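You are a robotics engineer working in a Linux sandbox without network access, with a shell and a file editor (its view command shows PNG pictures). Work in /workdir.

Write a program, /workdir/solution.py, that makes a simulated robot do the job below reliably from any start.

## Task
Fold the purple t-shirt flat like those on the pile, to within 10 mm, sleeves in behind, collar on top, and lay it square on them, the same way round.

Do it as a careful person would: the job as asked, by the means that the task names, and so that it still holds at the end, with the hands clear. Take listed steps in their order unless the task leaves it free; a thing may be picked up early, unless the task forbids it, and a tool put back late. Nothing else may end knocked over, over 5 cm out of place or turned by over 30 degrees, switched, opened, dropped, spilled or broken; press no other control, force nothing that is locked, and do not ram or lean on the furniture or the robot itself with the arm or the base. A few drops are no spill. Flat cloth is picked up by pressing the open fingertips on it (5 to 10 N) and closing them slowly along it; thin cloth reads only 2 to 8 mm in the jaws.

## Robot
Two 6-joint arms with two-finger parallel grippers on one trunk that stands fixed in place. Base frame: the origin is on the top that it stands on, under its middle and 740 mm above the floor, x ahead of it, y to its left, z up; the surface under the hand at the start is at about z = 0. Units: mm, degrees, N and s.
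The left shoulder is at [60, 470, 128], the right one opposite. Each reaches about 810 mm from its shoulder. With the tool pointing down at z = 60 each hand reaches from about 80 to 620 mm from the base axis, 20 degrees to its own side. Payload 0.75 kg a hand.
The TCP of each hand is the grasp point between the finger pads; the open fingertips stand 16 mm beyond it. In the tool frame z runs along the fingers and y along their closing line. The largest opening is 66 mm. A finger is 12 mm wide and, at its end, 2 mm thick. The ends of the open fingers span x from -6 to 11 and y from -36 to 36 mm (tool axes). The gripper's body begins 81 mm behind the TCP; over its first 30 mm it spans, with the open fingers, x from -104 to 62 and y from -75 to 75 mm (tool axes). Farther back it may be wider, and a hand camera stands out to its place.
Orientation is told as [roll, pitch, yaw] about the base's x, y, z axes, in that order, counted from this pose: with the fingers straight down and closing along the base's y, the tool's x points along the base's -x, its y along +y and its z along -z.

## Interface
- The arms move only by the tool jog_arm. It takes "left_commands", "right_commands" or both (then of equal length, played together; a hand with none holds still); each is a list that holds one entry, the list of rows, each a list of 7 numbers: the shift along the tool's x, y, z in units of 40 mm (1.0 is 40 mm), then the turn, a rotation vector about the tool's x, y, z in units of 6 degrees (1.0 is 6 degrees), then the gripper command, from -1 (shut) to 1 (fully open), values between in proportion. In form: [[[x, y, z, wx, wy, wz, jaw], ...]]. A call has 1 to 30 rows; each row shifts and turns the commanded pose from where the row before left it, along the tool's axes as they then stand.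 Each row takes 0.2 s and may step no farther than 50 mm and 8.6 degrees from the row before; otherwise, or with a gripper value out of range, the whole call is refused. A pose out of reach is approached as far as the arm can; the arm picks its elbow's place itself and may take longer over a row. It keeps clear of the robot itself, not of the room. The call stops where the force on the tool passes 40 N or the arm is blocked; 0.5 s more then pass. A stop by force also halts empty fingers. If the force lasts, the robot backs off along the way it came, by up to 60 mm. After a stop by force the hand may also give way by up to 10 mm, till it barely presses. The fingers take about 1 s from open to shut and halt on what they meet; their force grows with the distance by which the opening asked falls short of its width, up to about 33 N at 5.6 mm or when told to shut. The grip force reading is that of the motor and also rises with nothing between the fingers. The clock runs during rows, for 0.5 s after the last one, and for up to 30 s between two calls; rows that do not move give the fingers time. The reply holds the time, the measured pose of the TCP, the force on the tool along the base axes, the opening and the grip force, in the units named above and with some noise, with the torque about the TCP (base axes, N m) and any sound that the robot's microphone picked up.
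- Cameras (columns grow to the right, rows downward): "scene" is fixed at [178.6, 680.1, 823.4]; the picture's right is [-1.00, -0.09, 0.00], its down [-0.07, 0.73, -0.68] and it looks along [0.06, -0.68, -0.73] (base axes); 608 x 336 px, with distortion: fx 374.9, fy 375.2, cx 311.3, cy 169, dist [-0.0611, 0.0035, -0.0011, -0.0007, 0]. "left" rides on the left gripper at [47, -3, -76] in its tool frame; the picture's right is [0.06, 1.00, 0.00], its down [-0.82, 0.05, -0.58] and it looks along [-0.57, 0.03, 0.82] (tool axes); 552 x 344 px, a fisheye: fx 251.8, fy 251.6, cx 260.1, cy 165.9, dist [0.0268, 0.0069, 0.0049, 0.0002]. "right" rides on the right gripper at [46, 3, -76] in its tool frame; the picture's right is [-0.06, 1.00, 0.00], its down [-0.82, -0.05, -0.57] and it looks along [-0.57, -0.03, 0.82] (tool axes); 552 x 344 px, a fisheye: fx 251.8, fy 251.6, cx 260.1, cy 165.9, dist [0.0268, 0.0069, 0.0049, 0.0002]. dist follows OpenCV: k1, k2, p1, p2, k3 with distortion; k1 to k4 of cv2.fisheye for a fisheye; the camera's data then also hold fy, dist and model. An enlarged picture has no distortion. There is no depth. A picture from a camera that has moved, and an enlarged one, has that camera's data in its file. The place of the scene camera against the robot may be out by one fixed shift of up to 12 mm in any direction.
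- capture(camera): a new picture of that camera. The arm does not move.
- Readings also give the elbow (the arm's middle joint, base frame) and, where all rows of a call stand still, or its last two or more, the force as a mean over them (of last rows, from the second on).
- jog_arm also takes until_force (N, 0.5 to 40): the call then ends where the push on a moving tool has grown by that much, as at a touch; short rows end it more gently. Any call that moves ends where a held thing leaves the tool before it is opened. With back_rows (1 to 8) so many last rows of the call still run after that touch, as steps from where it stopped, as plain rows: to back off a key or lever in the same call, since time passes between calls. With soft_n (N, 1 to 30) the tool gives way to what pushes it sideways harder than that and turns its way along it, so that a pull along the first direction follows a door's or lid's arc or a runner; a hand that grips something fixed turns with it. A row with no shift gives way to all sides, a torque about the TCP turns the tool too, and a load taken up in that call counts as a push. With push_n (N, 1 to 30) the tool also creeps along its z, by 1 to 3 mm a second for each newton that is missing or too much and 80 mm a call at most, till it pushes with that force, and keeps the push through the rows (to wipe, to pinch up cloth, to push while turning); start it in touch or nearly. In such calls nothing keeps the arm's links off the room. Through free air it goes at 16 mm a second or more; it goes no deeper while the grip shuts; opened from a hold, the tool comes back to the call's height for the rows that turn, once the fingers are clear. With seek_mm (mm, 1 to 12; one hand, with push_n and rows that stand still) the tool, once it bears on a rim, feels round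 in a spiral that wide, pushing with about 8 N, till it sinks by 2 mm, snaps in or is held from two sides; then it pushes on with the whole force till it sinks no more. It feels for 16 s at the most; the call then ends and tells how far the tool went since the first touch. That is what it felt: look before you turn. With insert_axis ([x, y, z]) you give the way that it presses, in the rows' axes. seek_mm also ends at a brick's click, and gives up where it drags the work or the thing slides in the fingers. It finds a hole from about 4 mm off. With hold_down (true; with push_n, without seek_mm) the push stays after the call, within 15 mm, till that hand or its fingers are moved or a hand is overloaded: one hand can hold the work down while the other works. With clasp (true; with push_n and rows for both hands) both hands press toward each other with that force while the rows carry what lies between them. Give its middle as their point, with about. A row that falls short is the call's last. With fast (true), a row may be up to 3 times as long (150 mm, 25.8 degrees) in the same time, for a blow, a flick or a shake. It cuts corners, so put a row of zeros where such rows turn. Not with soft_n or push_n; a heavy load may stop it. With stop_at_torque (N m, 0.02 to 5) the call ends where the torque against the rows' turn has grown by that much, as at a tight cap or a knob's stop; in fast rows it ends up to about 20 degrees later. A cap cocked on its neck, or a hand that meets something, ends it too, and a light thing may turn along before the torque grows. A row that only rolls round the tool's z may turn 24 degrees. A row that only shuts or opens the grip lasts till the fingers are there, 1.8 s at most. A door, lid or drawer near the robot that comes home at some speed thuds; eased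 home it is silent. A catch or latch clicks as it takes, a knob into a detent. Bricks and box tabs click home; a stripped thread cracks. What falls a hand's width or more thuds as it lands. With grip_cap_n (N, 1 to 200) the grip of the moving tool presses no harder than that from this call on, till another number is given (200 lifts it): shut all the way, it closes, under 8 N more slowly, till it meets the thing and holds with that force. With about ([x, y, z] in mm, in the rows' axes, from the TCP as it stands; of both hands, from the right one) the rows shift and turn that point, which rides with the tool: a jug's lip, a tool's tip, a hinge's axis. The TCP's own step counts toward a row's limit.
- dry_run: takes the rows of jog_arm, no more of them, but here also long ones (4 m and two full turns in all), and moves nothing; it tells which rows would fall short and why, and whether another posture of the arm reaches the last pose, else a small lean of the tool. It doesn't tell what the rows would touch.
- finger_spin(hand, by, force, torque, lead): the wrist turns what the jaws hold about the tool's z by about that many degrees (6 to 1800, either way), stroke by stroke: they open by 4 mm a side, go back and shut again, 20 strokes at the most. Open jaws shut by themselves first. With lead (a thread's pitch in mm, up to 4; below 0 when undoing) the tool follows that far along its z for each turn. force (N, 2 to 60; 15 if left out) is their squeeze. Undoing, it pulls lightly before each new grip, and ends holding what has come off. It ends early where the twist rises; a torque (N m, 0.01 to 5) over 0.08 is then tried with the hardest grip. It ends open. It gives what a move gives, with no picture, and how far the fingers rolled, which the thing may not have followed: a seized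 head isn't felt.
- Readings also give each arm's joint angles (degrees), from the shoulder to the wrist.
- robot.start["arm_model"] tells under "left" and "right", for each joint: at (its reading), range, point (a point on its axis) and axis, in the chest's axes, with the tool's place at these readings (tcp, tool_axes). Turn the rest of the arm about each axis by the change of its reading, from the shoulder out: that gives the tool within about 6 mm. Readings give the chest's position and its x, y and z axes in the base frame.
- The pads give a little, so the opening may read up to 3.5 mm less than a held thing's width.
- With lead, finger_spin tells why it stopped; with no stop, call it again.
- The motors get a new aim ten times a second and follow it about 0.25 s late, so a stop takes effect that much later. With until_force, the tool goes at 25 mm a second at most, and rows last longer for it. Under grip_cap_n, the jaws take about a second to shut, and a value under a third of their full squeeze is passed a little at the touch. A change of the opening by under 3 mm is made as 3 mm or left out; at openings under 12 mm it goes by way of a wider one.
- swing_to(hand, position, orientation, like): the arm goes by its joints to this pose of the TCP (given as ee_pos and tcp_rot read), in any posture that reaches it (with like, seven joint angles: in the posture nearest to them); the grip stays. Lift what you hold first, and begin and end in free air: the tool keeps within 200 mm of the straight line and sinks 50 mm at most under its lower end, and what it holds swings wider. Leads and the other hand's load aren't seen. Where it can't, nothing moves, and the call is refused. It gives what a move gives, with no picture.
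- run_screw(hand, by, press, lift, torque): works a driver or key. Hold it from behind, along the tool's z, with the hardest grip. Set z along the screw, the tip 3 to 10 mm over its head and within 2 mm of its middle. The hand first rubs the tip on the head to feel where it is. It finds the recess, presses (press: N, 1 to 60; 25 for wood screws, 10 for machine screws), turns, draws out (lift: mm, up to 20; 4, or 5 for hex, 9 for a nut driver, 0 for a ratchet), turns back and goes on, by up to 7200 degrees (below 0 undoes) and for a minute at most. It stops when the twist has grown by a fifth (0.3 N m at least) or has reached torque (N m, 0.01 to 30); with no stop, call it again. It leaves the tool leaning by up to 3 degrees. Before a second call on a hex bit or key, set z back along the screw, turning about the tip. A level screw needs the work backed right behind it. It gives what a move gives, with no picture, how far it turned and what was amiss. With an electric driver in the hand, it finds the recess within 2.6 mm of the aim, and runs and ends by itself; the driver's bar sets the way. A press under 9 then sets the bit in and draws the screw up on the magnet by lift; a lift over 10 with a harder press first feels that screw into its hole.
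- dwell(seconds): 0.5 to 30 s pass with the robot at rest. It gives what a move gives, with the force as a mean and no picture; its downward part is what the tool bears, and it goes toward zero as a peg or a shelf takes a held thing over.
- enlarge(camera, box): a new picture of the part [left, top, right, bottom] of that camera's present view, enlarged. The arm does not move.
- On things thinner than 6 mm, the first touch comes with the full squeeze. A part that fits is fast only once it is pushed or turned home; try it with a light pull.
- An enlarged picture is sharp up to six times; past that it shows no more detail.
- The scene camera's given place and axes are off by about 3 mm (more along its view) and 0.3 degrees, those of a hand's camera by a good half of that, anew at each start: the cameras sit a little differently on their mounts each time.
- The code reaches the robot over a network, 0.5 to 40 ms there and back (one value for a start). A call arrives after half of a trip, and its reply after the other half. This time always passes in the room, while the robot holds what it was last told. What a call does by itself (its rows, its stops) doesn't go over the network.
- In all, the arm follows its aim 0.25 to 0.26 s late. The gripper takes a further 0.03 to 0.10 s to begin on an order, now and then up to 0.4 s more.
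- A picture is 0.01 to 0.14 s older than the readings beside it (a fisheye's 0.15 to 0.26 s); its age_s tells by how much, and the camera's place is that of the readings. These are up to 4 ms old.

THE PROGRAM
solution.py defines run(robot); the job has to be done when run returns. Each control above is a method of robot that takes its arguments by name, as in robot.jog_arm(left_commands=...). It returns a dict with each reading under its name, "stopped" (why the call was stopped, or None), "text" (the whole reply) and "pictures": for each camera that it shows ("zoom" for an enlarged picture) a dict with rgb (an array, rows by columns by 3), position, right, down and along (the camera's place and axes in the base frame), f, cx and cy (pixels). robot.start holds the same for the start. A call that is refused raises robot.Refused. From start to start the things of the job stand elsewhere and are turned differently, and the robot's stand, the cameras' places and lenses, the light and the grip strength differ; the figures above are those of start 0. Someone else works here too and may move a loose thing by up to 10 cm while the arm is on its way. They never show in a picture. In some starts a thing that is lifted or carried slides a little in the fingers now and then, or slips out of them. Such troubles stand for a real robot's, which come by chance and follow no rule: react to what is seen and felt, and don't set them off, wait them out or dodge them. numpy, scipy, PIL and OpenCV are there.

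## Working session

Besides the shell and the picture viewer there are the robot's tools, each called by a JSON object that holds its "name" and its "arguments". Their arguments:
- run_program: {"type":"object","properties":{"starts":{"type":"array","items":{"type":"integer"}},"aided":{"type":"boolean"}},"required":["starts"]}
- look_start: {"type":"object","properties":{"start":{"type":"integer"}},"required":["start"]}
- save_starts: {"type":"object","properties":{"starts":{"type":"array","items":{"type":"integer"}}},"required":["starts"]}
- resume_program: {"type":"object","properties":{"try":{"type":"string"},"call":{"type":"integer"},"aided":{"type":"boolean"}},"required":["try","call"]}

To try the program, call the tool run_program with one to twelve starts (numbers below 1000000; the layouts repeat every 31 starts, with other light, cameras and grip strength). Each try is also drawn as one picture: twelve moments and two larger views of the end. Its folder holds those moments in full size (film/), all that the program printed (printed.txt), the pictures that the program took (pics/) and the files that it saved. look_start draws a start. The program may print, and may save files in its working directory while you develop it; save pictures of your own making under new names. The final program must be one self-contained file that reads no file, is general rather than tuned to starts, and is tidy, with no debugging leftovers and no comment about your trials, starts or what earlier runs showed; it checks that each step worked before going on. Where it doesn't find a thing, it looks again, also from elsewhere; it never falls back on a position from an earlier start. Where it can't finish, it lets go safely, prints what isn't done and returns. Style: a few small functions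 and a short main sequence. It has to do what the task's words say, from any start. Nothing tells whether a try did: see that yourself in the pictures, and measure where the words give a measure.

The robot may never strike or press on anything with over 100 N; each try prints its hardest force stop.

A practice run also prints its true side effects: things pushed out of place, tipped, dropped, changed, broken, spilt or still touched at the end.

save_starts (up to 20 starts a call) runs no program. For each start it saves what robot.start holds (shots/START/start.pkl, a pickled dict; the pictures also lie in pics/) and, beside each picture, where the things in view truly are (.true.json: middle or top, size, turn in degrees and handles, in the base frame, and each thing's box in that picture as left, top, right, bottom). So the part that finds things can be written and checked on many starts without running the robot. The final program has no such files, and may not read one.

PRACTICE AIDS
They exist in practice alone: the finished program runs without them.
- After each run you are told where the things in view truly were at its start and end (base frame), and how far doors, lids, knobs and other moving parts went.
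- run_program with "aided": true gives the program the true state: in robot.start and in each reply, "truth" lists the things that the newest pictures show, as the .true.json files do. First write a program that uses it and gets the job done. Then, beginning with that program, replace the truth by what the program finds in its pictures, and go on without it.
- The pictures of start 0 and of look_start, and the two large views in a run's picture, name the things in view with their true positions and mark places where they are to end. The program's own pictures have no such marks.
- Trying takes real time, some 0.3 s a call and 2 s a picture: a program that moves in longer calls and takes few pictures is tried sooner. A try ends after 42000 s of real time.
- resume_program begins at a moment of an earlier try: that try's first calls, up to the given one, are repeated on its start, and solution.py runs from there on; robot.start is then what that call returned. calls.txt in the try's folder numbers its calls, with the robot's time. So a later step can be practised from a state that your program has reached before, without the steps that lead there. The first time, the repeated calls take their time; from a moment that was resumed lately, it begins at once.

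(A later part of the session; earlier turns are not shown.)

```bash
cd /workdir/src; ls -la; pgrep -af sim.py; wc -l core.py hands.py job11.py b2.py dbg.py; cat build.sh; cat b2.py; cat dbg.py
```

```text
total 648
drwxr-xr-x 2 agent agent  4096 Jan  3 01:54 .
drwxr-xr-x 8 agent agent  4096 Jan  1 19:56 ..
-rw-r--r-- 1 agent agent   209 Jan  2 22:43 b1.py
-rw-r--r-- 1 agent agent   521 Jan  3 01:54 b2.py
-rwxr-xr-x 1 agent agent    76 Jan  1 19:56 build.sh
-rw-r--r-- 1 agent agent 27225 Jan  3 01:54 core.py
-rw-r--r-- 1 agent agent 26633 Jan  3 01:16 core10.py
-rw-r--r-- 1 agent agent 26191 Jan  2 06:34 core7.py
-rw-r--r-- 1 agent agent 26310 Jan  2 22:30 core9.py
-rw-r--r-- 1 agent agent 22756 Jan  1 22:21 core_009.py
-rw-r--r-- 1 agent agent 24172 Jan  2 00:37 core_010.py
-rw-r--r-- 1 agent agent 24418 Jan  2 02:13 core_011.py
-rw-r--r-- 1 agent agent 24580 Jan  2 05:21 core_016.py
-rw-r--r-- 1 agent agent  5977 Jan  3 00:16 dbg.py
-rw-r--r-- 1 agent agent 10522 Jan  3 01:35 hands.py
-rw-r--r-- 1 agent agent 10483 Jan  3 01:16 hands10.py
-rw-r--r-- 1 agent agent  9954 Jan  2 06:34 hands7.py
-rw-r--r-- 1 agent agent 10577 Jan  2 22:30 hands9.py
-rw-r--r-- 1 agent agent  8909 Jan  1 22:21 hands_009.py
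-rw-r--r-- 1 agent agent  9507 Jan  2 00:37 hands_010.py
-rw-r--r-- 1 agent agent  9330 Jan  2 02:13 hands_011.py
-rw-r--r-- 1 agent agent  9878 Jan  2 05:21 hands_016.py
-rw-r--r-- 1 agent agent  7143 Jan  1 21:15 hands_old.py
-rw-r--r-- 1 agent agent 15276 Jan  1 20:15 job1.py
-rw-r--r-- 1 agent agent 25693 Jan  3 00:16 job10.py
-rw-r--r-- 1 agent agent 26491 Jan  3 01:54 job11.py
-rw-r--r-- 1 agent agent 17387 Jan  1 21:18 job2.py
-rw-r--r-- 1 agent agent 20245 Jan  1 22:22 job3.py
-rw-r--r-- 1 agent agent 20337 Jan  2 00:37 job4.py
-rw-r--r-- 1 agent agent 21313 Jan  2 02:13 job5.py
-rw-r--r-- 1 agent agent 23401 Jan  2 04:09 job6.py
-rw-r--r-- 1 agent agent 24013 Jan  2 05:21 job7.py
-rw-r--r-- 1 agent agent 25411 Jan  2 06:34 job8.py
-rw-r--r-- 1 agent agent 27025 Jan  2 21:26 job9.py
-rw-r--r-- 1 agent agent  1028 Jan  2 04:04 probe.py
-rw-r--r-- 1 agent agent  1083 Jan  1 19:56 x1.py
-rw-r--r-- 1 agent agent  1159 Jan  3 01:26 x10.py
-rw-r--r-- 1 agent agent   456 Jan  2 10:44 x2.py
-rw-r--r-- 1 agent agent  1355 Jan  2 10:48 x3.py
-rw-r--r-- 1 agent agent   533 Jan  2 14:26 x4.py
-rw-r--r-- 1 agent agent   309 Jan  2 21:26 x5.py
-rw-r--r-- 1 agent agent  1627 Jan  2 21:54 x6.py
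-rw-r--r-- 1 agent agent   388 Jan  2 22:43 x7.py
-rw-r--r-- 1 agent agent   187 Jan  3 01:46 x8.py
-rw-r--r-- 1 agent agent  2546 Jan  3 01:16 x9.py
  537 core.py
  198 hands.py
  475 job11.py
   14 b2.py
   91 dbg.py
 1315 total
#!/bin/bash
cd /workdir/src; cat core.py "$@" dbg.py > /workdir/solution.py


def job(robot):
    rng = np.random.default_rng(start_no() + 1000)
    V["minutes"] = 285
    j = Job(robot)
    j.find_pile()
    while True:
        for k, c in dict(mirror=(87, 91), corner=(64, 70), sv=(278, 288), margin=(42, 54), down=(48, 32), hem=(-16, -24)).items():
            V[k] = int(rng.choice(c))
        print("ATTEMPT", _time.ctime(), V)
        errors = j.attempt()
        print("ERRORS", errors and {k: round(float(v), 2) for k, v in errors.items()}, _time.ctime())
        clock(V["minutes"] - 35)

# ================================================================ development only
import sys as _sys, os as _os, time as _time, pickle as _pickle, traceback as _tb
np.set_printoptions(precision=1, suppress=True, linewidth=200)
class Spy:
    def __init__(s, robot):
        s.robot, s.start, s.Refused = robot, robot.start, robot.Refused
        s.n, s.t, s.truth, s.charts, s.arms = 0, robot.start['time'], robot.start.get('truth'), 0, None
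    def thing(s, name):
        c = [t for t in s.truth or [] if name in t['name']]
        return max(c, key=lambda t: t['centre'][2]) if c else None
    def __getattr__(s, name):
        def call(**k):
            t = _time.time(); r = getattr(s.robot, name)(**k); s.n += 1
            if r.get('truth'):
                new = {x['name'] for x in r['truth']}
                s.truth = r['truth'] + [x for x in s.truth or [] if x['name'] not in new]
            if name == 'jog_arm':
                who = '<'.join(f.name for f in _tb.extract_stack()[-3:-7:-1] if f.name not in ('run', 'job'))
                msg = f"#{s.n} {who} t={r['time']:.1f} dt={r['time']-s.t:.1f} real={_time.time()-t:.0f}"
                for h in HANDS:
                    if h + '_commands' in k:
                        msg += f" | {h[0]} p={np.round(r[h+'_ee_pos']).astype(int).tolist()} F={np.round(r[h+'_wrist_force']).astype(int).tolist()} gap={r[h+'_finger_gap']}"
                extra = [l for l in r['text'].split('\n') if not l.startswith(('left_', 'right_', 'time', 'chest', 'stops so far', 'left joints', 'right joints'))]
                print(msg, *extra, flush=True); s.t = r['time']
            return r
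        return call
SPY = None
def show(chart, name, marks=(), lines=()):
    SPY.charts += 1
    name = f'{SPY.charts:02d}_{name}'
    sh = SPY.thing('choir')
    _pickle.dump(dict(corner=chart.corner, rgb=chart.rgb, seen=chart.seen, truth=sh, pile=SPY.thing('folded'), call=SPY.n,
                      marks=[np.array(m) for m in marks], lines=[np.array(l) for l in lines]), open(f'c{name}.pkl', 'wb'))
    print(f'== chart {name} after call {SPY.n}', {k: np.round(v, 2).tolist() for k, v in (sh or {}).items() if k in ('own_corners', 'neck', 'lies_open', 'top_z', 'centre')}, flush=True)
def start_no(): return int(_os.getcwd().split('start')[-1].split('_')[0])
def run(robot):
    global SPY
    out = _sys.stdout; _sys.stdout = open('log.txt', 'w', buffering=1); SPY = Spy(robot); print(_time.ctime())
    try: job(SPY)
    except Exception: _tb.print_exc(file=_sys.stdout)
    print('END', _time.ctime()); _sys.stdout = out
def save(j):
    d = {k: v for k, v in j.__dict__.items() if k not in ('arms', 'eyes', 'hands')}
    a = {k: v for k, v in j.arms.__dict__.items() if k not in ('robot', 'reply')}
    conv = lambda x: {k: (('F', v.origin, v.angle) if isinstance(v, Frame) else v) for k, v in x.items()}
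    _pickle.dump((conv(d), conv(a), j.eyes.mount), open(f's{SPY.n}.state', 'wb'))
def restore(j, path):
    d, a, j.eyes.mount = _pickle.load(open(path, 'rb'))
    conv = lambda x: {k: (Frame(*v[1:]) if isinstance(v, tuple) and v[0] == 'F' else v) for k, v in x.items()}
    j.__dict__.update(conv(d)); j.arms.__dict__.update(conv(a))
def snap(tag, *cams):
    for c in cams:
        SPY.capture(camera=c); print(f'   snap {tag} {c} {SPY.n}')
def side_views(j, middle, level, tag):
    hand = 'right' if middle[1] < 0 else 'left'; rng = np.random.default_rng(1); place, turn = j.eyes.mount[hand]; n = 6000
    target = np.append(middle, level); az = rng.uniform(0, 360, n)
    cam = target + at_height(toward(az) * rng.uniform(230, 300, n)[:, None], rng.uniform(60, 130, n)); sight = target - cam
    axes = rot("ZYZ", bearing(sight), np.degrees(np.arccos(sight[:, 2] / norm(sight))), rng.uniform(-180, 180, n)) @ rot("X", np.full(n, -24.0)) @ turn.T
    tips = cam - axes @ place; q, cost = j.arms.strain(hand, tips, axes, room=30)
    ok = (cost == 0) & (tips[:, 2] > level + 45) & (q[:, 2] > 38) & (q[:, 2] < 150) & ((axes @ turn)[:, 2, 1] < -0.7)
    if not ok.any(): return
    q, az = q[ok], az[ok]; first = np.argmin(abs(q[:, 3]) + abs(q[:, 5])); second = np.argmax(np.minimum(abs(wrap(az - az[first])), 80) - 0.1 * abs(q[:, 3]))
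    for k in (first, second):
        up = j.hands.shifted(hand, q[k], [0, 0, 130])
        try:
            j.arms.plan(j.arms.others_away({hand: [up]}), {hand: OPEN}); j.arms.plan({hand: [q[k]]}); j.arms.plan(rows=2); j.arms.play()
            snap(tag, hand); j.arms.plan({hand: [up]})
        except Exception as e: print('side view', e)
    j.arms.play()
T0 = _time.time()
def clock(minutes):
    if _time.time() - T0 > 60 * minutes: raise TimeoutError('time cap')
def peek(point):
    c = SPY.start['pictures']['scene']; d = np.asarray(point) - c['position']; z = d @ c['along']
    u, v = c['cx'] + c['f'] * (d @ c['right']) / z, c['cy'] + c['f'] * (d @ c['down']) / z
    box = [int(np.clip(x, 0, m)) for x, m in zip((u - 85, v - 60, u + 85, v + 60), (607, 335, 607, 335))]
    try: SPY.enlarge(camera='scene', box=box); print(f'   snap peek zoom {SPY.n}')
    except Exception as e: print('peek', e)

def resumed(robot, run, chart, call=None):
    """a Job and the Shirt as they were at that chart of that try"""
    import glob
    n = start_no(); c = _pickle.load(open(glob.glob(f'/workdir/runs/{run}_start{n}/c{chart}_*.pkl')[0], 'rb'))
    now = robot.start; robot.start = robot.robot.start if False else dict(now, pictures=_pickle.load(open(f"/workdir/shots/{n}/start.pkl", "rb"))["pictures"])
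    j = Job(robot); restore(j, f"/workdir/runs/{run}_start{n}/s{call or c['call']}.state")
    line = c['lines'][0]; k = np.linalg.lstsq(np.c_[np.ones(len(line)), OUTLINE], line, rcond=None)[0]
    class B: frame = Frame(k[0], float(bearing(k[2])))
    B.warp = np.linalg.lstsq(shape_terms(OUTLINE), line - B.frame.world(OUTLINE), rcond=None)[0]
    shirt = Shirt(Chart(c['corner'], c['rgb'], c['seen']), B); shirt.frame, shirt.warp = B.frame, B.warp
    return j, shirt
```

```bash
cd /workdir/src; cat core.py
```

```text
"""Unfolds a crumpled t-shirt, folds it like those on the pile and lays it on them."""
import time
from dataclasses import dataclass

import cv2
import numpy as np
from scipy import ndimage
from scipy.optimize import least_squares
from scipy.spatial import ConvexHull, cKDTree
from scipy.spatial.transform import Rotation

HANDS = ("left", "right")
SIDE = {"left": 1, "right": -1}
SHOULDER = {"left": np.array([60.0, 470, 128]), "right": np.array([60.0, -470, 128])}
JOINT_LOW = np.array([-165, -98, 22, -100, 14, -165])
JOINT_HIGH = np.array([165, 65, 170, 100, 120, 165])
HAND_RIM = np.array([[x, s * y, -97] for x, y in ((-104, 0), (-104, 45), (0, 75), (62, 45), (62, 0))
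                     for s in (-1, 1)], float)
JOINT_FRICTION = np.array([0.25, 0.6, 0.55, 0.35, 0.22, 0.35])
FAR_LIMIT = 590
OPEN = 66
CELL = 2.0
FOLDED = np.array([189.0, 229])


class Trouble(Exception):
    """A step did not work."""


class Lost(Exception):
    """The job cannot go on."""


class Missed(Trouble):
    """A pinch caught nothing."""


# ---------------------------------------------------------------- geometry

def rot(axes, *angles):
    """Turns about moving axes in degrees, as matrices; the angles may be arrays."""
    result = np.eye(3)
    for axis, angle in zip(axes, angles):
        cross = np.cross(np.eye(3), np.eye(3)["XYZ".index(axis)])
        angle = np.radians(angle)[..., None, None]
        result = result @ (np.eye(3) + np.sin(angle) * cross + (1 - np.cos(angle)) * (cross @ cross))
    return result


def norm(v):
    return np.linalg.norm(v, axis=-1)


def bearing(v):
    return np.degrees(np.arctan2(v[..., 1], v[..., 0]))


def toward(angle):
    return np.stack([np.cos(np.radians(angle)), np.sin(np.radians(angle))], -1)


def wrap(angle, period=360):
    return (angle + period / 2) % period - period / 2


def at_height(xy, z):
    return np.concatenate([xy, np.broadcast_to(z, np.shape(xy)[:-1])[..., None]], -1)


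def grid(*axes):
    return np.stack(np.meshgrid(*axes, indexing="ij"), -1).reshape(-1, len(axes)).astype(float)


@dataclass
class Frame:
    """A garment's place on the table: u runs across it to the right, v along it toward the collar."""
    origin: np.ndarray
    angle: float

    def world(self, uv):
        return self.origin + np.asarray(uv) @ toward(np.array([self.angle - 90, self.angle]))

    def local(self, xy):
        return (xy - self.origin) @ toward(np.array([self.angle - 90, self.angle])).T


def forward(hand, joints):
    """Fingertip position and tool axes at these joint angles."""
    q = np.moveaxis(joints, -1, 0)
    upper, fore = rot("ZY", q[0], q[1]), rot("ZY", q[0], q[1] + q[2] - 90)
    axes = fore @ rot("XYX", *q[3:]) @ rot("Y", 90)
    return SHOULDER[hand] + upper @ [60, 0, 300] + 300 * fore[..., 0] + 216 * axes[..., 2], axes


def inverse(hand, tip, axes):
    """Joint angles for a fingertip pose; a stretched arm where it is out of reach."""
    wrist = tip - 216 * axes[..., 2] - SHOULDER[hand]
    span = norm(wrist)
    rise = np.degrees(np.arcsin(wrist[..., 2] / span))
    upper, fore = (np.degrees(np.arccos(np.clip((a * a + span ** 2 - b * b) / (2 * a * span), -1, 1)))
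                   for a, b in ((305.94, 300), (300, 305.94)))
    rest = np.swapaxes(rot("ZY", bearing(wrist), fore - rise), -1, -2) @ axes @ rot("Y", -90)
    arm = np.stack([bearing(wrist), 78.69 - rise - upper, 11.31 + upper + fore], -1)
    return np.concatenate([arm, Rotation.from_matrix(rest).as_euler("XYX", degrees=True)], -1)


def swing(tilt):
    """Turns that tilt downward fingers along these level vectors, in degrees."""
    return Rotation.from_rotvec(at_height(tilt[..., ::-1] * [1, -1], 0), degrees=True).as_matrix()


def hand_axes(heading, tilt):
    """Tool axes with the jaws closing across `heading`, the fingers tilted along the vectors `tilt`."""
    return swing(tilt) @ rot("Z", heading) @ np.diag([-1.0, 1, -1])


# ---------------------------------------------------------------- arms

class Arms:
    """Moves both arms along joint paths, allowing for the offsets of their joint readings."""

    def __init__(self, robot):
        self.robot, self.reply = robot, robot.start
        self.offset = {hand: np.zeros(6) for hand in HANDS}
        self.command = {hand: self.read(hand) for hand in HANDS}
        self.opening = {hand: OPEN for hand in HANDS}
        self.queue, self.holding = [], set()
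        self.pile, self.pile_top = None, 0.0

    def read(self, hand):
        axes = rot("ZYX", *self.reply[hand + "_tcp_rot"][::-1]) @ np.diag([-1.0, 1, -1])
        return inverse(hand, self.reply[hand + "_ee_pos"] + 16 * axes[:, 2], axes)

    def tip(self, hand):
        return forward(hand, self.read(hand) + self.offset[hand])[0]

    def aim(self, hand):
        """Joint angles at the end of all that is planned."""
        return (self.queue[-1][0] if self.queue else self.command)[hand] + self.offset[hand]

    def holds(self, hand):
        return self.reply[hand + "_finger_gap"] > 0.8

    def over_pile(self, points, margin):
        return (abs(self.pile.local(points[..., :2])) < FOLDED / 2 + margin).all(-1)

    def strain(self, hand, tip, axes, partner=None, room=0):
        """Joint angles for candidate poses, and how far each breaks a joint limit or a clearance."""
        joints = inverse(hand, tip, axes)
        wrist = tip - 216 * axes[:, :, 2]
        cost = abs(joints - np.clip(joints, JOINT_LOW, JOINT_HIGH)).sum(1)
        cost += np.maximum(0, norm(wrist - SHOULDER[hand]) - 603)
        rim = np.asarray(tip)[..., None, :] + HAND_RIM @ np.swapaxes(axes, 1, 2)
        floor = 15 + (self.pile_top * self.over_pile(rim, 15) if self.pile else 0)
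        gaps = [rim[..., 2] - floor, FAR_LIMIT - rim[..., 0]]
        elbow, foot = SHOULDER[hand] + rot("ZY", joints[:, 0], joints[:, 1]) @ [60, 0, 300], SHOULDER[hand] - [0, 0, 105]
        forearm, fingers = np.linspace(wrist, elbow, 4, axis=1), (wrist + 208 * axes[:, :, 2])[:, None]
        for part, to_foot, to_mast in ((rim, 143, 52), (fingers, 160, 85), (forearm, 180, 106)):
            gaps.append(norm(part - foot) - to_foot)
            gaps.append(np.hypot(part[..., 0] + 0.42 * np.maximum(0, part[..., 2] - 100), part[..., 1]) - to_mast - room)
        if partner is not None:
            middle = np.reshape(tip, (-1, 3)).mean(0)
            for part, size in ((rim, 20), (wrist[:, None], 65)):
                gaps.append((part - (middle + partner) / 2) @ (middle - partner) / norm(middle - partner) - size)
        return joints, cost + sum(np.maximum(0, -gap.min(1)) for gap in gaps)

    def leading(self, hand, trail):
        """The joint path to ask for, so that the soft joints follow `trail` in spite of friction and weight."""
        path = np.array([self.read(hand) + self.offset[hand], *trail])
        friction = JOINT_FRICTION * np.tanh(np.diff(path, axis=0) / 1.5)
        path[:, 1] -= (norm((forward(hand, path)[0] - SHOULDER[hand])[:, :2]) - 205) / 380
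        return np.stack([path[:-1] + friction, path[1:] + friction], 1).reshape(-1, 6)

    def plan(self, paths=None, opening=None, step=48.0, rows=1):
        """Queues rows along joint paths {hand: [joints, ...]}, while the jaws go evenly to `opening`."""
        joints, jaws = self.queue[-1] if self.queue else (self.command, self.opening)
        count = max(map(len, paths.values())) if paths else 1
        fine, cost = {}, np.full(count * 12, 1e-6)
        for hand in HANDS:
            path = [np.clip(q, JOINT_LOW, JOINT_HIGH) - self.offset[hand] for q in (paths or {}).get(hand, [])]
            path = np.array([joints[hand], *path])
            fine[hand] = ndimage.map_coordinates(
                path, grid(np.linspace(0, len(path) - 1, len(cost) + 1), range(6)).T, order=1,
                mode="nearest").reshape(-1, 6)
            tips, axes = forward(hand, fine[hand])
            turns = Rotation.from_matrix(np.swapaxes(axes[:-1], 1, 2) @ axes[1:]).magnitude()
            cost = np.max([cost, norm(np.diff(tips - 16 * axes[..., 2], axis=0)) / step, np.degrees(turns) / 8.2], 0)
        total = np.concatenate([[0], np.cumsum(cost)])
        rows = max(rows, int(np.ceil(total[-1])))
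        for part in np.arange(1, rows + 1) / rows:
            self.queue.append((
                {h: np.array([np.interp(part * total[-1], total, q) for q in fine[h].T]) for h in HANDS},
                {h: jaws[h] + part * ((opening or {}).get(h, jaws[h]) - jaws[h]) for h in HANDS}))

    def rows(self, hand, states):
        tips, axes = forward(hand, np.array([self.command[hand]] + [joints[hand] for joints, _ in states]))
        shift = np.einsum("nij,ni->nj", axes[:-1], np.diff(tips - 16 * axes[..., 2], axis=0))
        turn = Rotation.from_matrix(np.swapaxes(axes[:-1], 1, 2) @ axes[1:]).as_rotvec(degrees=True)
        jaws = np.clip([2 * opening[hand] / OPEN - 1 for _, opening in states], -1, 1)
        return np.column_stack([shift / 40, turn / 6, jaws]).tolist()

    def play(self):
        """Runs the queued rows; raises Trouble where the robot ends them early."""
        queue, self.queue = self.queue, []
        for first in range(0, len(queue), 30):
            states = queue[first:first + 30]
            moving = [h for h in HANDS if any(norm(q[h] - self.command[h]) > 1e-6 or jaws[h] != self.opening[h]
                                              for q, jaws in states)] or HANDS
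            self.reply = self.robot.jog_arm(**{hand + "_commands": [self.rows(hand, states)] for hand in moving})
            self.command, self.opening = states[-1]
            if self.reply["stopped"] or "out of reach" in self.reply["text"]:
                self.command = {h: self.read(h) if h in moving else self.command[h] for h in HANDS}
                raise Trouble(self.reply["stopped"] or "a pose was out of reach")

    def others_away(self, paths):
        """These paths, and for each other empty hand one to its resting place."""
        return {h: [np.array([10 * SIDE[h], -25, 100, 0, 100, 0])] for h in HANDS if h not in self.holding} | paths


# ---------------------------------------------------------------- cameras

@dataclass
class Picture:
    hand: str
    joints: np.ndarray
    rgb: np.ndarray


class Eyes:
    """The two hand cameras: choosing views, calibrating the joint offsets, mapping the table."""

    def __init__(self, arms):
        self.arms, self.lens, self.mount = arms, {}, {}
        self.random = np.random.default_rng(0)
        for hand in HANDS:
            self.lens[hand] = lens = arms.robot.start["pictures"][hand]
            tip, axes = forward(hand, arms.read(hand))
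            self.mount[hand] = (axes.T @ (lens["position"] - tip),
                                axes.T @ np.column_stack([lens["right"], lens["down"], lens["along"]]))

    def camera(self, hand, joints):
        tip, axes = forward(hand, joints)
        return tip + axes @ self.mount[hand][0], axes @ self.mount[hand][1]

    def project(self, hand, joints, points, margin=0):
        """Pixels of points, and how well each is seen from above (0 where the fingers hide it)."""
        lens, (place, axes) = self.lens[hand], self.camera(hand, joints)
        sight = points - place[..., None, :]
        local = sight @ axes
        off_axis = norm(local[..., :2]) + 1e-9
        angle = np.arctan2(off_axis, local[..., 2])
        radius = angle * np.polyval([*lens["dist"][::-1], 1], angle ** 2)
        shift = local[..., :2] * (radius / off_axis)[..., None] * [lens["f"], lens["fy"]]
        pixels = shift + [lens["cx"], lens["cy"]]
        across, down = abs(shift[..., 0]), shift[..., 1]
        clear = ((down < 0.28 * np.clip(across - 90, 0, 130) - 66 - margin)
                 | (across < 0.24 * np.maximum(0, down + 35) + 68 - margin))
        clear &= (norm(shift) < 255 - margin) & (abs(pixels[..., 1] - 171.5) < 169 - margin)
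        return pixels, clear * (-sight[..., 2] / norm(sight)).clip(0) ** 2 / norm(sight)

    def views(self, hand, target, heights, count=3000, slant=0.45):
        """Random safe joint angles at which the hand's camera looks toward `target`."""
        draw = lambda low, high: self.random.uniform(low, high, count)
        place, turn = self.mount[hand]
        spread = slant * heights[1] + max(0, norm(target[:2] - SHOULDER[hand][:2]) - 500)
        camera = target + at_height(toward(draw(0, 360)) * draw(0, spread)[:, None], draw(*heights))
        sight = target - camera
        axes = rot("ZYZ", bearing(sight), np.degrees(np.arccos(sight[:, 2] / norm(sight))), draw(-180, 180))
        axes = axes @ rot("XY", draw(-32, 30), draw(-25, 25)) @ turn.T
        tips = camera - axes @ place
        joints, cost = self.arms.strain(hand, tips, axes, room=55)
        return joints[(cost == 0) & (tips[:, 2] > self.arms.pile_top + 110) & (joints[:, 2] > 38) & (joints[:, 2] < 135)]

    def take(self, hand, views):
        """Pictures from these views, with the other arm out of the way."""
        pictures = []
        for joints in sorted(views, key=lambda q: q[5] * np.sign(views[0][5] - self.arms.aim(hand)[5])):
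            self.arms.plan(self.arms.others_away({hand: [joints]}), {hand: OPEN})
            self.arms.plan(rows=2)
            try:
                self.arms.play()
            except (Trouble, self.arms.robot.Refused) as trouble:
                print("A view was left out:", trouble)
                continue
            rgb = self.arms.robot.capture(camera=hand)["pictures"][hand]["rgb"]
            pictures.append(Picture(hand, self.arms.read(hand), rgb))
        return pictures

    def cover(self, hand, points, heights, most=4):
        """Pictures that together show `points` from as nearly above as the arm allows."""
        views = self.views(hand, points.mean(0), heights)
        quality = self.project(hand, views, points, margin=6)[1]
        quality = np.sqrt(quality / quality.max())
        quality[quality < 0.5 * quality.max(0)] = 0
        chosen, have = [], np.zeros(len(points))
        while len(chosen) < most and (not chosen or (have[quality.max(0) > 0] == 0).any()):
            travel = abs(views - (chosen[-1] if chosen else self.arms.aim(hand))).max(1)
            best = np.argmax(np.maximum(quality - have, 0).sum(1) * (1 - travel / 1500))
            chosen.append(views[best])
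            have = np.maximum(have, quality[best])
        return self.take(hand, chosen)

    def view_from(self, hand, points, place):
        """The joint angles that show the most of `points` with the camera nearest to `place`."""
        views = self.views(hand, points.mean(0), (260, 430), 6000, 0.9)
        hidden = (self.project(hand, views, points, margin=6)[1] == 0).mean(1)
        return views[np.argmin(norm((self.camera(hand, views)[0] - place) * [1, 1, 0.4]) + 1000 * hidden)]

    def chart(self, pictures, low, high, height):
        """The pictures laid on the level plane at `height`, without what the pile hides there."""
        shape = ((np.asarray(high) - low) / CELL).astype(int)
        points = at_height(low + CELL * grid(range(shape[0]), range(shape[1])), height)
        rgb, best = np.zeros((*shape, 3), np.uint8), np.zeros(shape)
        for picture in pictures:
            joints = picture.joints + self.arms.offset[picture.hand]
            pixels, quality = self.project(picture.hand, joints, points)
            if self.arms.pile and height < self.arms.pile_top / 2:
                camera = self.camera(picture.hand, joints)[0]
                for part in np.linspace(0, self.arms.pile_top / camera[2], 4):
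                    quality[self.arms.over_pile(points + part * (camera - points), 9)] = 0
            better = quality.reshape(shape) > best
            laid = cv2.remap(picture.rgb, pixels.reshape(*shape, 2).astype(np.float32), None, cv2.INTER_LINEAR)
            rgb[better], best[better] = laid[better], quality.reshape(shape)[better]
        return Chart(np.asarray(low), rgb, best > 0)

    def sight_print(self, hand, mark):
        """Joint angles and pixels of the print's marks, from a variety of wrist postures."""
        views = self.views(hand, mark, (260, 540), 12000)
        ring = mark + at_height(85 * toward(np.arange(0, 360, 45)), 0)
        pixels, quality = self.project(hand, views, ring, margin=12)
        good = quality.min(1) > 0.45 * quality.min(1).max()
        views, traits = views[good], np.column_stack([views[good], pixels[good].mean(1) / 3])
        chosen = [0]
        while len(chosen) < 10:
            chosen.append(np.argmax(cKDTree(traits[chosen]).query(traits)[0]))
        return self.sightings(self.take(hand, views[chosen]), mark)

    def sightings(self, pictures, mark):
        found = [(picture, self.chart([picture], mark[:2] - 200, mark[:2] + 200, mark[2]).marks()) for picture in pictures]
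        return [(p.joints, self.project(p.hand, p.joints + self.arms.offset[p.hand], at_height(marks, mark[2]))[0])
                for p, marks in found if marks is not None]

    def find_print(self, pictures, mark):
        """The three marks of the print near `mark`, in space, from one hand's pictures; or None."""
        hand, sightings = pictures[0].hand, self.sightings(pictures, mark)
        if len(sightings) < 2:
            return None
        joints, pixels = map(np.array, zip(*sightings))
        misfit = lambda x: (self.project(hand, joints + self.arms.offset[hand], x.reshape(3, 3))[0] - pixels).ravel()
        return least_squares(misfit, np.tile(mark, 3), loss="soft_l1").x.reshape(3, 3)

    def section(self, pictures, middle, height):
        """The points round `middle` on the level plane at `height` that all pictures show as cloth."""
        charts = [self.chart([picture], middle - 220, middle + 220, height) for picture in pictures]
        inside = np.all([chart.cloth | ~chart.seen for chart in charts], 0) & (sum(chart.seen for chart in charts) > 1)
        inside = ndimage.binary_opening(inside)
        return charts[0].xy[inside & largest(ndimage.binary_dilation(inside, iterations=12))]

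    def calibrate(self, mark):
        """Fits joint offsets and camera mounts to views of the print near `mark`; gives its three marks."""
        sightings = {hand: [] for hand in HANDS}
        for hand in HANDS * 3:
            if len(sightings[hand]) < 7:
                sightings[hand] += self.sight_print(hand, mark)
        if min(map(len, sightings.values())) < 5:
            raise Trouble("the print on the pile was not seen often enough")
        spread = np.tile([1.2, 0.5, 0.5, 4, 4, 4, 0.2, 0.2, 0.2, 1, 1, 1], 2)
        mounts = dict(self.mount)

        def misfit(x):
            errors = []
            for hand, values in zip(HANDS, (x[9:] * spread).reshape(2, 12)):
                self.arms.offset[hand] = values[:6]
                self.mount[hand] = mounts[hand][0] + values[9:], mounts[hand][1] @ rot("XYZ", *values[6:9])
                joints, pixels = map(np.array, zip(*sightings[hand]))
                errors += [self.project(hand, joints + values[:6], x[:9].reshape(3, 3))[0] - pixels]
            return np.append(np.concatenate(errors) / 0.6, x[9:])

        rough = least_squares(misfit, np.append(np.tile(mark, 3), np.zeros(24)))
        fit = least_squares(misfit, rough.x, loss="soft_l1")
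        if np.percentile(abs(misfit(fit.x)[:-24]), 85) > 3.5:
            self.arms.offset, self.mount = {hand: np.zeros(6) for hand in HANDS}, mounts
            raise Trouble("the views of the pile do not agree")
        print("CAL", list(map(len, sightings.values())), np.percentile(abs(fit.fun[:-24]), 85).round(2), fit.x[:9], self.arms.offset)  # DBG
        return fit.x[:9].reshape(3, 3)


@dataclass
class Chart:
    """A top view of the table; rows run along x, columns along y."""
    corner: np.ndarray
    rgb: np.ndarray
    seen: np.ndarray

    def __post_init__(self):
        red, green, blue = np.moveaxis(cv2.GaussianBlur(self.rgb.astype(np.float32), (0, 0), 0.7), -1, 0)
        total = red + green + blue + 20
        self.green = green
        self.purple = self.seen & (blue - green > 0.04 * total) & (red - green > 0.02 * total)
        self.cloth = ndimage.binary_fill_holes(self.purple)
        self.yellow = self.seen & self.cloth & (green - blue > 0.07 * total)
        self.xy = self.corner + CELL * np.stack(np.indices(self.seen.shape), -1)

    def at(self, layer, points):
        cells = np.moveaxis(points - self.corner, -1, 0) / CELL
        return ndimage.map_coordinates(layer.astype(np.float32), cells, order=0)

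    def note(self):
        """Middle of the largest yellow print on purple cloth, or None."""
        spot = self.yellow & largest(ndimage.binary_dilation(self.yellow, iterations=4))
        return self.xy[spot].mean(0) if spot.sum() > 80 else None

    def marks(self):
        """The note's middle and a point in the left and the right half of the lettering, or None."""
        note = self.note()
        if note is None:
            return None
        top = ndimage.binary_fill_holes(ndimage.binary_closing(self.purple, iterations=6))
        top = ndimage.binary_erosion(top, iterations=2) & (norm(self.xy - note) < 125)
        ink = top * np.maximum(0, self.green / np.median(self.green[top]) - 1.4)
        yellow = ndimage.binary_propagation(self.yellow & (ink > 0), mask=ink > 0.1)
        white = largest(ndimage.binary_dilation((ink > 0.3) & ~yellow, iterations=5)) & ~yellow & (ink > 0)
        if min(yellow.sum(), white.sum()) < 80 or not self.seen[ndimage.binary_dilation(yellow | white)].all():
            return None
        note, middle = (np.average(self.xy[part], 0, ink[part]) for part in (yellow, white))
        variance, axes = np.linalg.eigh(np.cov(self.xy[white].T, aweights=ink[white]))
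        half = axes[:, 1] * np.sqrt(variance[1]) * np.sign(np.linalg.det([axes[:, 1], note - middle]))
        return np.array([note, middle - half, middle + half]) if variance[0] < 64 and 33 < norm(half) < 48 else None


def largest(mask):
    labels, _ = ndimage.label(mask)
    return labels == 1 + np.argmax(np.bincount(labels.ravel(), minlength=2)[1:])


# ---------------------------------------------------------------- the shirt

HALF_PATTERN = np.array([[157, 0], [157, 255], [195, 240], [247, 322], [157, 380], [62, 418], [53, 435], [22, 425]], float)
PATTERN = np.concatenate([HALF_PATTERN, HALF_PATTERN[::-1] * [-1, 1]])


def trace(polygon, spacing):
    """Evenly spaced points round a counter-clockwise polygon, and the bearings of its outward normals."""
    closed = np.vstack([polygon, polygon[:1]])
    along = np.concatenate([[0], np.cumsum(norm(np.diff(closed, axis=0)))])
    points = np.column_stack([np.interp(np.arange(0, along[-1], spacing), along, c) for c in closed.T])
    return points, bearing(np.roll(points, -1, 0) - np.roll(points, 1, 0)) - 90


OUTLINE, OUTLINE_NORMALS = trace(PATTERN, 6)
NECK = OUTLINE[:, 1] > 412
SHOULDERS = (OUTLINE[:, 1] > 385) & ~NECK
HEM = OUTLINE[:, 1] < 1
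SIDES = (OUTLINE[:, 1] < 220) & ~HEM
SLEEVES = abs(OUTLINE[:, 0]) > 175


def shape_terms(uv):
    """The terms by which the pattern may shift, shear and bend at these places."""
    u, v = np.moveaxis((np.asarray(uv) - [0, 220]) / 200, -1, 0)
    return np.stack([np.ones_like(u), u, v, u * v, v * v], -1)


class Shirt:
    """The shirt as one chart shows it: its edge, and the place where its pattern fits that best."""

    def __init__(self, chart, before=None):
        self.chart, self.mask, self.drawn_from = chart, largest(ndimage.binary_opening(chart.cloth)), None
        self.area = self.mask.sum() * CELL ** 2
        if self.area < 8000:
            raise Trouble("the shirt is not in view")
        self.points = chart.xy[self.mask]
        contour = cv2.findContours(self.mask.astype(np.uint8), cv2.RETR_EXTERNAL, cv2.CHAIN_APPROX_NONE)[0][0]
        edge = ndimage.gaussian_filter1d(chart.corner + CELL * contour[:, 0, ::-1], 1.2, axis=0, mode="wrap")
        self.edge, self.normals = trace(edge, 4)
        self.tree = cKDTree(self.edge)
        if before:
            self.frame, self.warp = before.frame, before.warp
            self.fits = self.match(self.frame, self.warp, 14)[0]
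        else:
            self.frame, self.warp, self.fits = max(map(self.refine, self.guesses()), key=lambda fit: fit[2] @ (1 + NECK))

    def guesses(self):
        peaks = []
        for angle in range(0, 360, 3):
            own, seen = np.nonzero(abs(wrap(OUTLINE_NORMALS[:, None] + angle - 90 - self.normals)) < 20)
            origins = self.edge[seen] - Frame(np.zeros(2), angle).world(OUTLINE)[own]
            votes, *bins = np.histogram2d(*origins.T, [np.arange(-900, 1300, 8)] * 2, weights=1.0 + NECK[own])
            votes = cv2.GaussianBlur(votes, (3, 3), 0.8)
            cell = np.unravel_index(votes.argmax(), votes.shape)
            peaks.append((votes.max(), Frame(bins[0][list(cell)] + 4.0, angle)))
        return [frame for _, frame in sorted(peaks, key=lambda peak: -peak[0])[:12]]

    def match(self, frame, warp, reach):
        """Which points of the pattern lie within reach of the edge, the edge's normals there and how far off it is."""
        points = frame.world(OUTLINE) + shape_terms(OUTLINE) @ warp
        distance, near = self.tree.query(points)
        fits = (distance < reach) & (abs(wrap(OUTLINE_NORMALS + frame.angle - 90 - self.normals[near])) < 35)
        normals = toward(self.normals[near][fits])
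        return fits, normals, ((self.edge[near] - points)[fits] * normals).sum(1)

    def refine(self, frame):
        """Draws the pattern onto the edge, letting it give a little; tells which of its points get there."""
        warp, stiffness = np.zeros((5, 2)), np.diag(np.repeat([0.02, 0.4, 0.4, 1.2, 1.2], 2))
        for reach in (14, 18, 18, 18, 16, 14, 12, 10, 8, 8):
            fits, normals, errors = self.match(frame, warp, reach)
            slope = (shape_terms(OUTLINE[fits])[:, :, None] * normals[:, None]).reshape(-1, 10)
            errors += slope @ warp.ravel()
            warp = np.linalg.solve(slope.T @ slope + stiffness, slope.T @ errors).reshape(5, 2)
        return frame, warp, fits

    def place(self, uv):
        """Where these places of the pattern lie on the table."""
        return self.frame.world(uv) + shape_terms(uv) @ self.warp

    def course(self, start, end):
        return bearing(self.place(end) - self.place(start))

    def covered(self, us, vs):
        """Those of these places of the pattern on which cloth lies."""
        places = grid(us, vs)
        places = places[self.chart.at(self.mask, self.place(places)) > 0]
        if len(places) == 0:
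            raise Trouble("the shirt is not where it lay")
        return places

    def reach(self, side, vs):
        """How far the cloth reaches out to that side at these places along the pattern."""
        return np.array([side * self.covered(side * np.arange(270), [v])[-1, 0] for v in vs])

    def fit(self, part, side=0):
        """The share of that part of the pattern (on that side) which lies on the edge."""
        return self.fits[part & (OUTLINE[:, 0] * side >= 0)].mean()

    def face_up(self):
        chest = norm(self.chart.xy[self.chart.yellow & self.mask] - self.place([0, 318])) < 55
        return chest.sum() > 100
```

```bash
cd /workdir/src; cat hands.py
```

```text
# ---------------------------------------------------------------- handling cloth

@dataclass
class Move:
    """One hand pinches at `grip`, closing along the bearing `line`, and follows `path`.

    The rows of the path are x, y, z, the turn about the upright and the wanted tilt along x and y. With `anchored`,
    one finger stays at `grip` and the other comes to it from along `line`; with a `slant` it comes in under the first.
    """
    grip: np.ndarray
    line: float
    path: np.ndarray
    opening: float = 42
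    anchored: bool = True
    slack: float = 0.3
    level: float = 0
    slant: float = 0

    def middle(self, line):
        """The place between the open fingertips, if they stand along that bearing."""
        half, (out, up) = self.anchored * self.opening / 2, toward(self.slant)
        return at_height(self.grip + half * out * toward(line), half * up)


def contact(axes):
    """How far along the tool's x the part of a fingertip lies that meets a level surface."""
    return np.clip(2.5 - 40 * axes[..., 2, 0], -5, 10)


def spaced(path):
    """The path without its first point, cut into short steps; columns that are left out are zero."""
    path = np.array([np.pad(row, (0, 7 - len(row))) for row in path], float)
    counts = np.ceil(norm(np.diff(path[:, :4], axis=0) * [1, 1, 1, 4]) / 70 + 1e-6).astype(int)
    return np.concatenate([np.linspace(a, b, n + 1)[1:] for a, b, n in zip(path, path[1:], counts)])


class Hands:
    """Pinches cloth, carries it and lets it go."""
    PINCHES = grid(range(-60, 61, 6), range(-42, 49, 3), (-8, 0, 8))
    CARRIES = grid((-60, -25, 0, 25, 60), range(-104, 105, 8), range(-104, 105, 8))

    def __init__(self, arms):
        self.arms, self.heading, self.contact = arms, {}, {}

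    def pinch_pose(self, hand, move, heading, partner):
        """The best heading near `heading` and its tool axes for this pinch, and what they cost."""
        turn, tilt, cant = self.PINCHES.T
        axes = hand_axes(heading + turn, tilt[:, None] * toward(heading + turn) + cant[:, None] * toward(heading + turn + 90))
        axes = swing(-move.slant * toward(move.line + turn)) @ axes
        cost = abs(turn) / move.slack + 0.7 * abs(tilt - move.path[0, 4:6] @ toward(heading)) + 3 * abs(cant)
        middle = move.middle(move.line)
        cost += 1000 * (move.level < self.arms.pile_top / 2 and self.arms.over_pile(middle, move.opening / 2 + 10))
        for point in (at_height(move.grip, move.level - 7), middle + [0, 0, move.level + 35]):
            tips = point - contact(axes)[:, None] * axes[:, :, 0]
            joints, strain = self.arms.strain(hand, tips, axes, None if partner is None else point + partner)
            cost += 20 * strain + np.maximum(0, 45 - joints[:, 2]) + 0.03 * abs(joints[:, 5])
        best = cost.argmin()
        return heading + turn[best], axes[best], cost[best]

    def trail(self, hand, joints, heading, path, partners=None, held=0):
        """Joint angles along a path, tilted as nearly as wanted as the arm allows, and their cost."""
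        turn, tilt = self.CARRIES[:, 0], self.CARRIES[:, 1:]
        trail, total = [joints], 0
        for index, point in enumerate(path):
            axes = hand_axes(heading + point[3] + turn, tilt)
            tips = point[:3] - held * axes[:, :, 0]
            options, strain = self.arms.strain(hand, tips, axes, None if partners is None else partners[index, :3])
            cost = norm(tilt - point[4:6]) + 2 * abs(turn) + 20 * strain
            cost += np.maximum(0, 45 - options[:, 2])
            travel = norm(options - trail[-1])
            jump = 5 * np.maximum(0, travel - 65)
            best = np.argmin(cost + jump + 0.004 * travel ** 2)
            total += cost[best] / len(path) + 20 * strain[best] + jump[best] + 0.0004 * travel[best] ** 2
            trail.append(options[best])
        return trail[1:], total

    def prepare(self, moves):
        """For each hand the pinch (middle, tool axes), the path's joint angles and its first heading; and the cost of all."""
        plans, total = {}, 0
        for hand, move in moves.items():
            other = next((moves[h] for h in moves if h != hand), None)
            options = []
            for side in (-90, 90):
                heading, axes, cost = self.pinch_pose(hand, move, move.line + side, other and at_height(other.grip - move.grip, 0))
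                trail, more = self.trail(hand, inverse(hand, at_height(move.grip, move.level), axes), move.line + side,
                                         move.path, other and other.path, contact(axes))
                options.append((cost + more, move.middle(heading - side), axes, trail, move.line + side))
            cost, *plans[hand] = min(options, key=lambda option: option[0])
            total += cost
        return plans, total

    def touch(self, moves):
        """Sets the open fingertips on the cloth for these moves {hand: Move}.

        Gives their plans, and a function from a hand and a place to joint angles that press there.
        """
        plans, cost = self.prepare(moves)
        print("touch", round(cost), {h: (m.grip.round(), round(m.line), np.round(m.path[-1]), plans[h][2][-1].round()) for h, m in moves.items()})  # DBG
        if cost > 900:
            raise Trouble("the cloth is out of reach")
        arms = self.arms
        corner = {h: contact(plans[h][1]) * plans[h][1][:, 0] for h in moves}
        pose = lambda hand, point, z: inverse(hand, point + [0, 0, z] - corner[hand], plans[hand][1])
        hover = {h: pose(h, plans[h][0], moves[h].level + 35) for h in moves}
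        centre = np.mean([move.grip for move in moves.values()], 0)
        apart = {h: 60 * (moves[h].grip - centre) / (1 + norm(moves[h].grip - centre)) for h in moves}
        arms.plan(arms.others_away({h: [self.shifted(h, hover[h], [*apart[h], 110])] for h in moves}),
                  {h: moves[h].opening for h in moves})
        arms.plan({h: [self.shifted(h, hover[h], [0, 0, 50])] for h in moves})
        arms.plan({h: [hover[h]] for h in moves}, step=30)
        arms.play()
        lag = {h: arms.command[h] - arms.read(h) for h in moves}
        arms.plan({h: [pose(h, plans[h][0], moves[h].level + 3) + lag[h]] for h in moves}, step=12)
        try:
            arms.play()
        except Trouble as trouble:
            print("The cloth is thick here:", trouble)
        print("lag", {h: (arms.tip(h) + corner[h] - plans[h][0] - [0, 0, moves[h].level + 3]).round(1) for h in moves})  # DBG
        depth = {h: max(moves[h].level, (arms.tip(h) + corner[h] - plans[h][0])[2] - 6) - norm(moves[h].grip - SHOULDER[h][:2]) / 70 for h in moves}
        return plans, lambda hand, point: pose(hand, point, depth[hand]) + lag[hand]

    def pinch(self, moves):
        """Takes hold for these moves {hand: Move}; gives their joint paths."""
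        arms = self.arms
        plans, pressing = self.touch(moves)
        arms.plan({h: [pressing(h, plans[h][0])] for h in moves})
        anchored = any(move.anchored for move in moves.values())
        arms.plan({h: [pressing(h, at_height(moves[h].grip, 0))] for h in moves}, dict.fromkeys(moves, 0), rows=6 if anchored else 1)
        arms.plan(rows=1)
        try:
            arms.play()
        except Trouble as trouble:
            print("The cloth is thick here:", trouble)
            arms.plan(opening=dict.fromkeys(moves, 0))
            arms.play()
        snap("pinch", *moves)  # DBG
        arms.holding |= set(moves)
        self.heading |= {h: plans[h][3] for h in moves}
        self.contact |= {h: contact(plans[h][1]) for h in moves}
        if not all(map(arms.holds, moves)):
            raise Missed("the pinch caught nothing")
        return {h: plans[h][2] for h in moves}

    def slide(self, hand, start, end):
        """Presses the open fingertips on the cloth at `start` and draws it along the table to `end`."""
        move = Move(start, bearing(end - start) + 90, np.array([[*end, 40, 0, 0, 0]]), opening=60, anchored=False)
        pressing = self.touch({hand: move})[1]
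        for point in (start, end):
            self.arms.plan({hand: [pressing(hand, at_height(point, 2))]}, step=15)
        self.arms.plan(rows=1)
        self.rise([hand])

    def carry(self, moves, step=48):
        self.run(self.pinch(moves), {h: moves[h].path for h in moves}, step)

    def follow(self, paths, step=48):
        """Carries what is held on along these paths {hand: rows}."""
        partner = lambda hand: next((paths[h] for h in paths if h != hand), None)
        self.run({h: self.trail(h, self.arms.aim(h), self.heading[h], paths[h], partner(h), self.contact[h])[0]
                  for h in paths}, paths, step)

    def run(self, trails, paths, step=48):
        self.heading |= {h: self.heading[h] + paths[h][-1][3] for h in paths}
        self.arms.plan({h: self.arms.leading(h, trails[h]) for h in trails}, step=step)
        self.arms.play()
        print('   off', {h: (self.arms.tip(h) - forward(h, trails[h][-1])[0]).round().tolist() for h in trails})  # DBG
        self.check()

    def check(self):
        if not all(self.arms.holds(hand) for hand in self.arms.holding):
            raise Trouble("the cloth is not in the jaws")

    def shifted(self, hand, joints, shift):
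        """Joint angles with the fingertips shifted, leaning otherwise only where the arm needs it."""
        tip, axes = forward(hand, joints)
        same, strain = self.arms.strain(hand, tip + shift, axes[None])
        if strain[0] == 0:
            return same[0]
        lean = np.degrees(np.arccos(min(1, -axes[2, 2]))) * toward(bearing(axes[:, 2]))
        heading = bearing((hand_axes(0, lean).T @ axes)[:, 1] * [-1, 1, 1]) - 90
        return self.trail(hand, joints, heading, [np.array([*tip + shift, 0, *lean])])[0][0]

    def release(self, direction, stroke=0):
        """Opens the jaws toward that bearing, strokes the cloth flat by that much and rises."""
        arms = self.arms
        hands, arms.holding = sorted(arms.holding), set()
        snap("held", *hands)  # DBG
        for shift, rows in ((13, 3), (1 + stroke, 1)):
            arms.plan({h: [self.shifted(h, arms.aim(h), at_height(shift * toward(direction), 0))] for h in hands},
                      dict.fromkeys(hands, 30), step=20, rows=rows)
        self.rise(hands)

    def rise(self, hands):
        for height in (45, 80):
            self.arms.plan({h: [self.shifted(h, self.arms.aim(h), [0, 0, height])] for h in hands})
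        self.arms.play()
```

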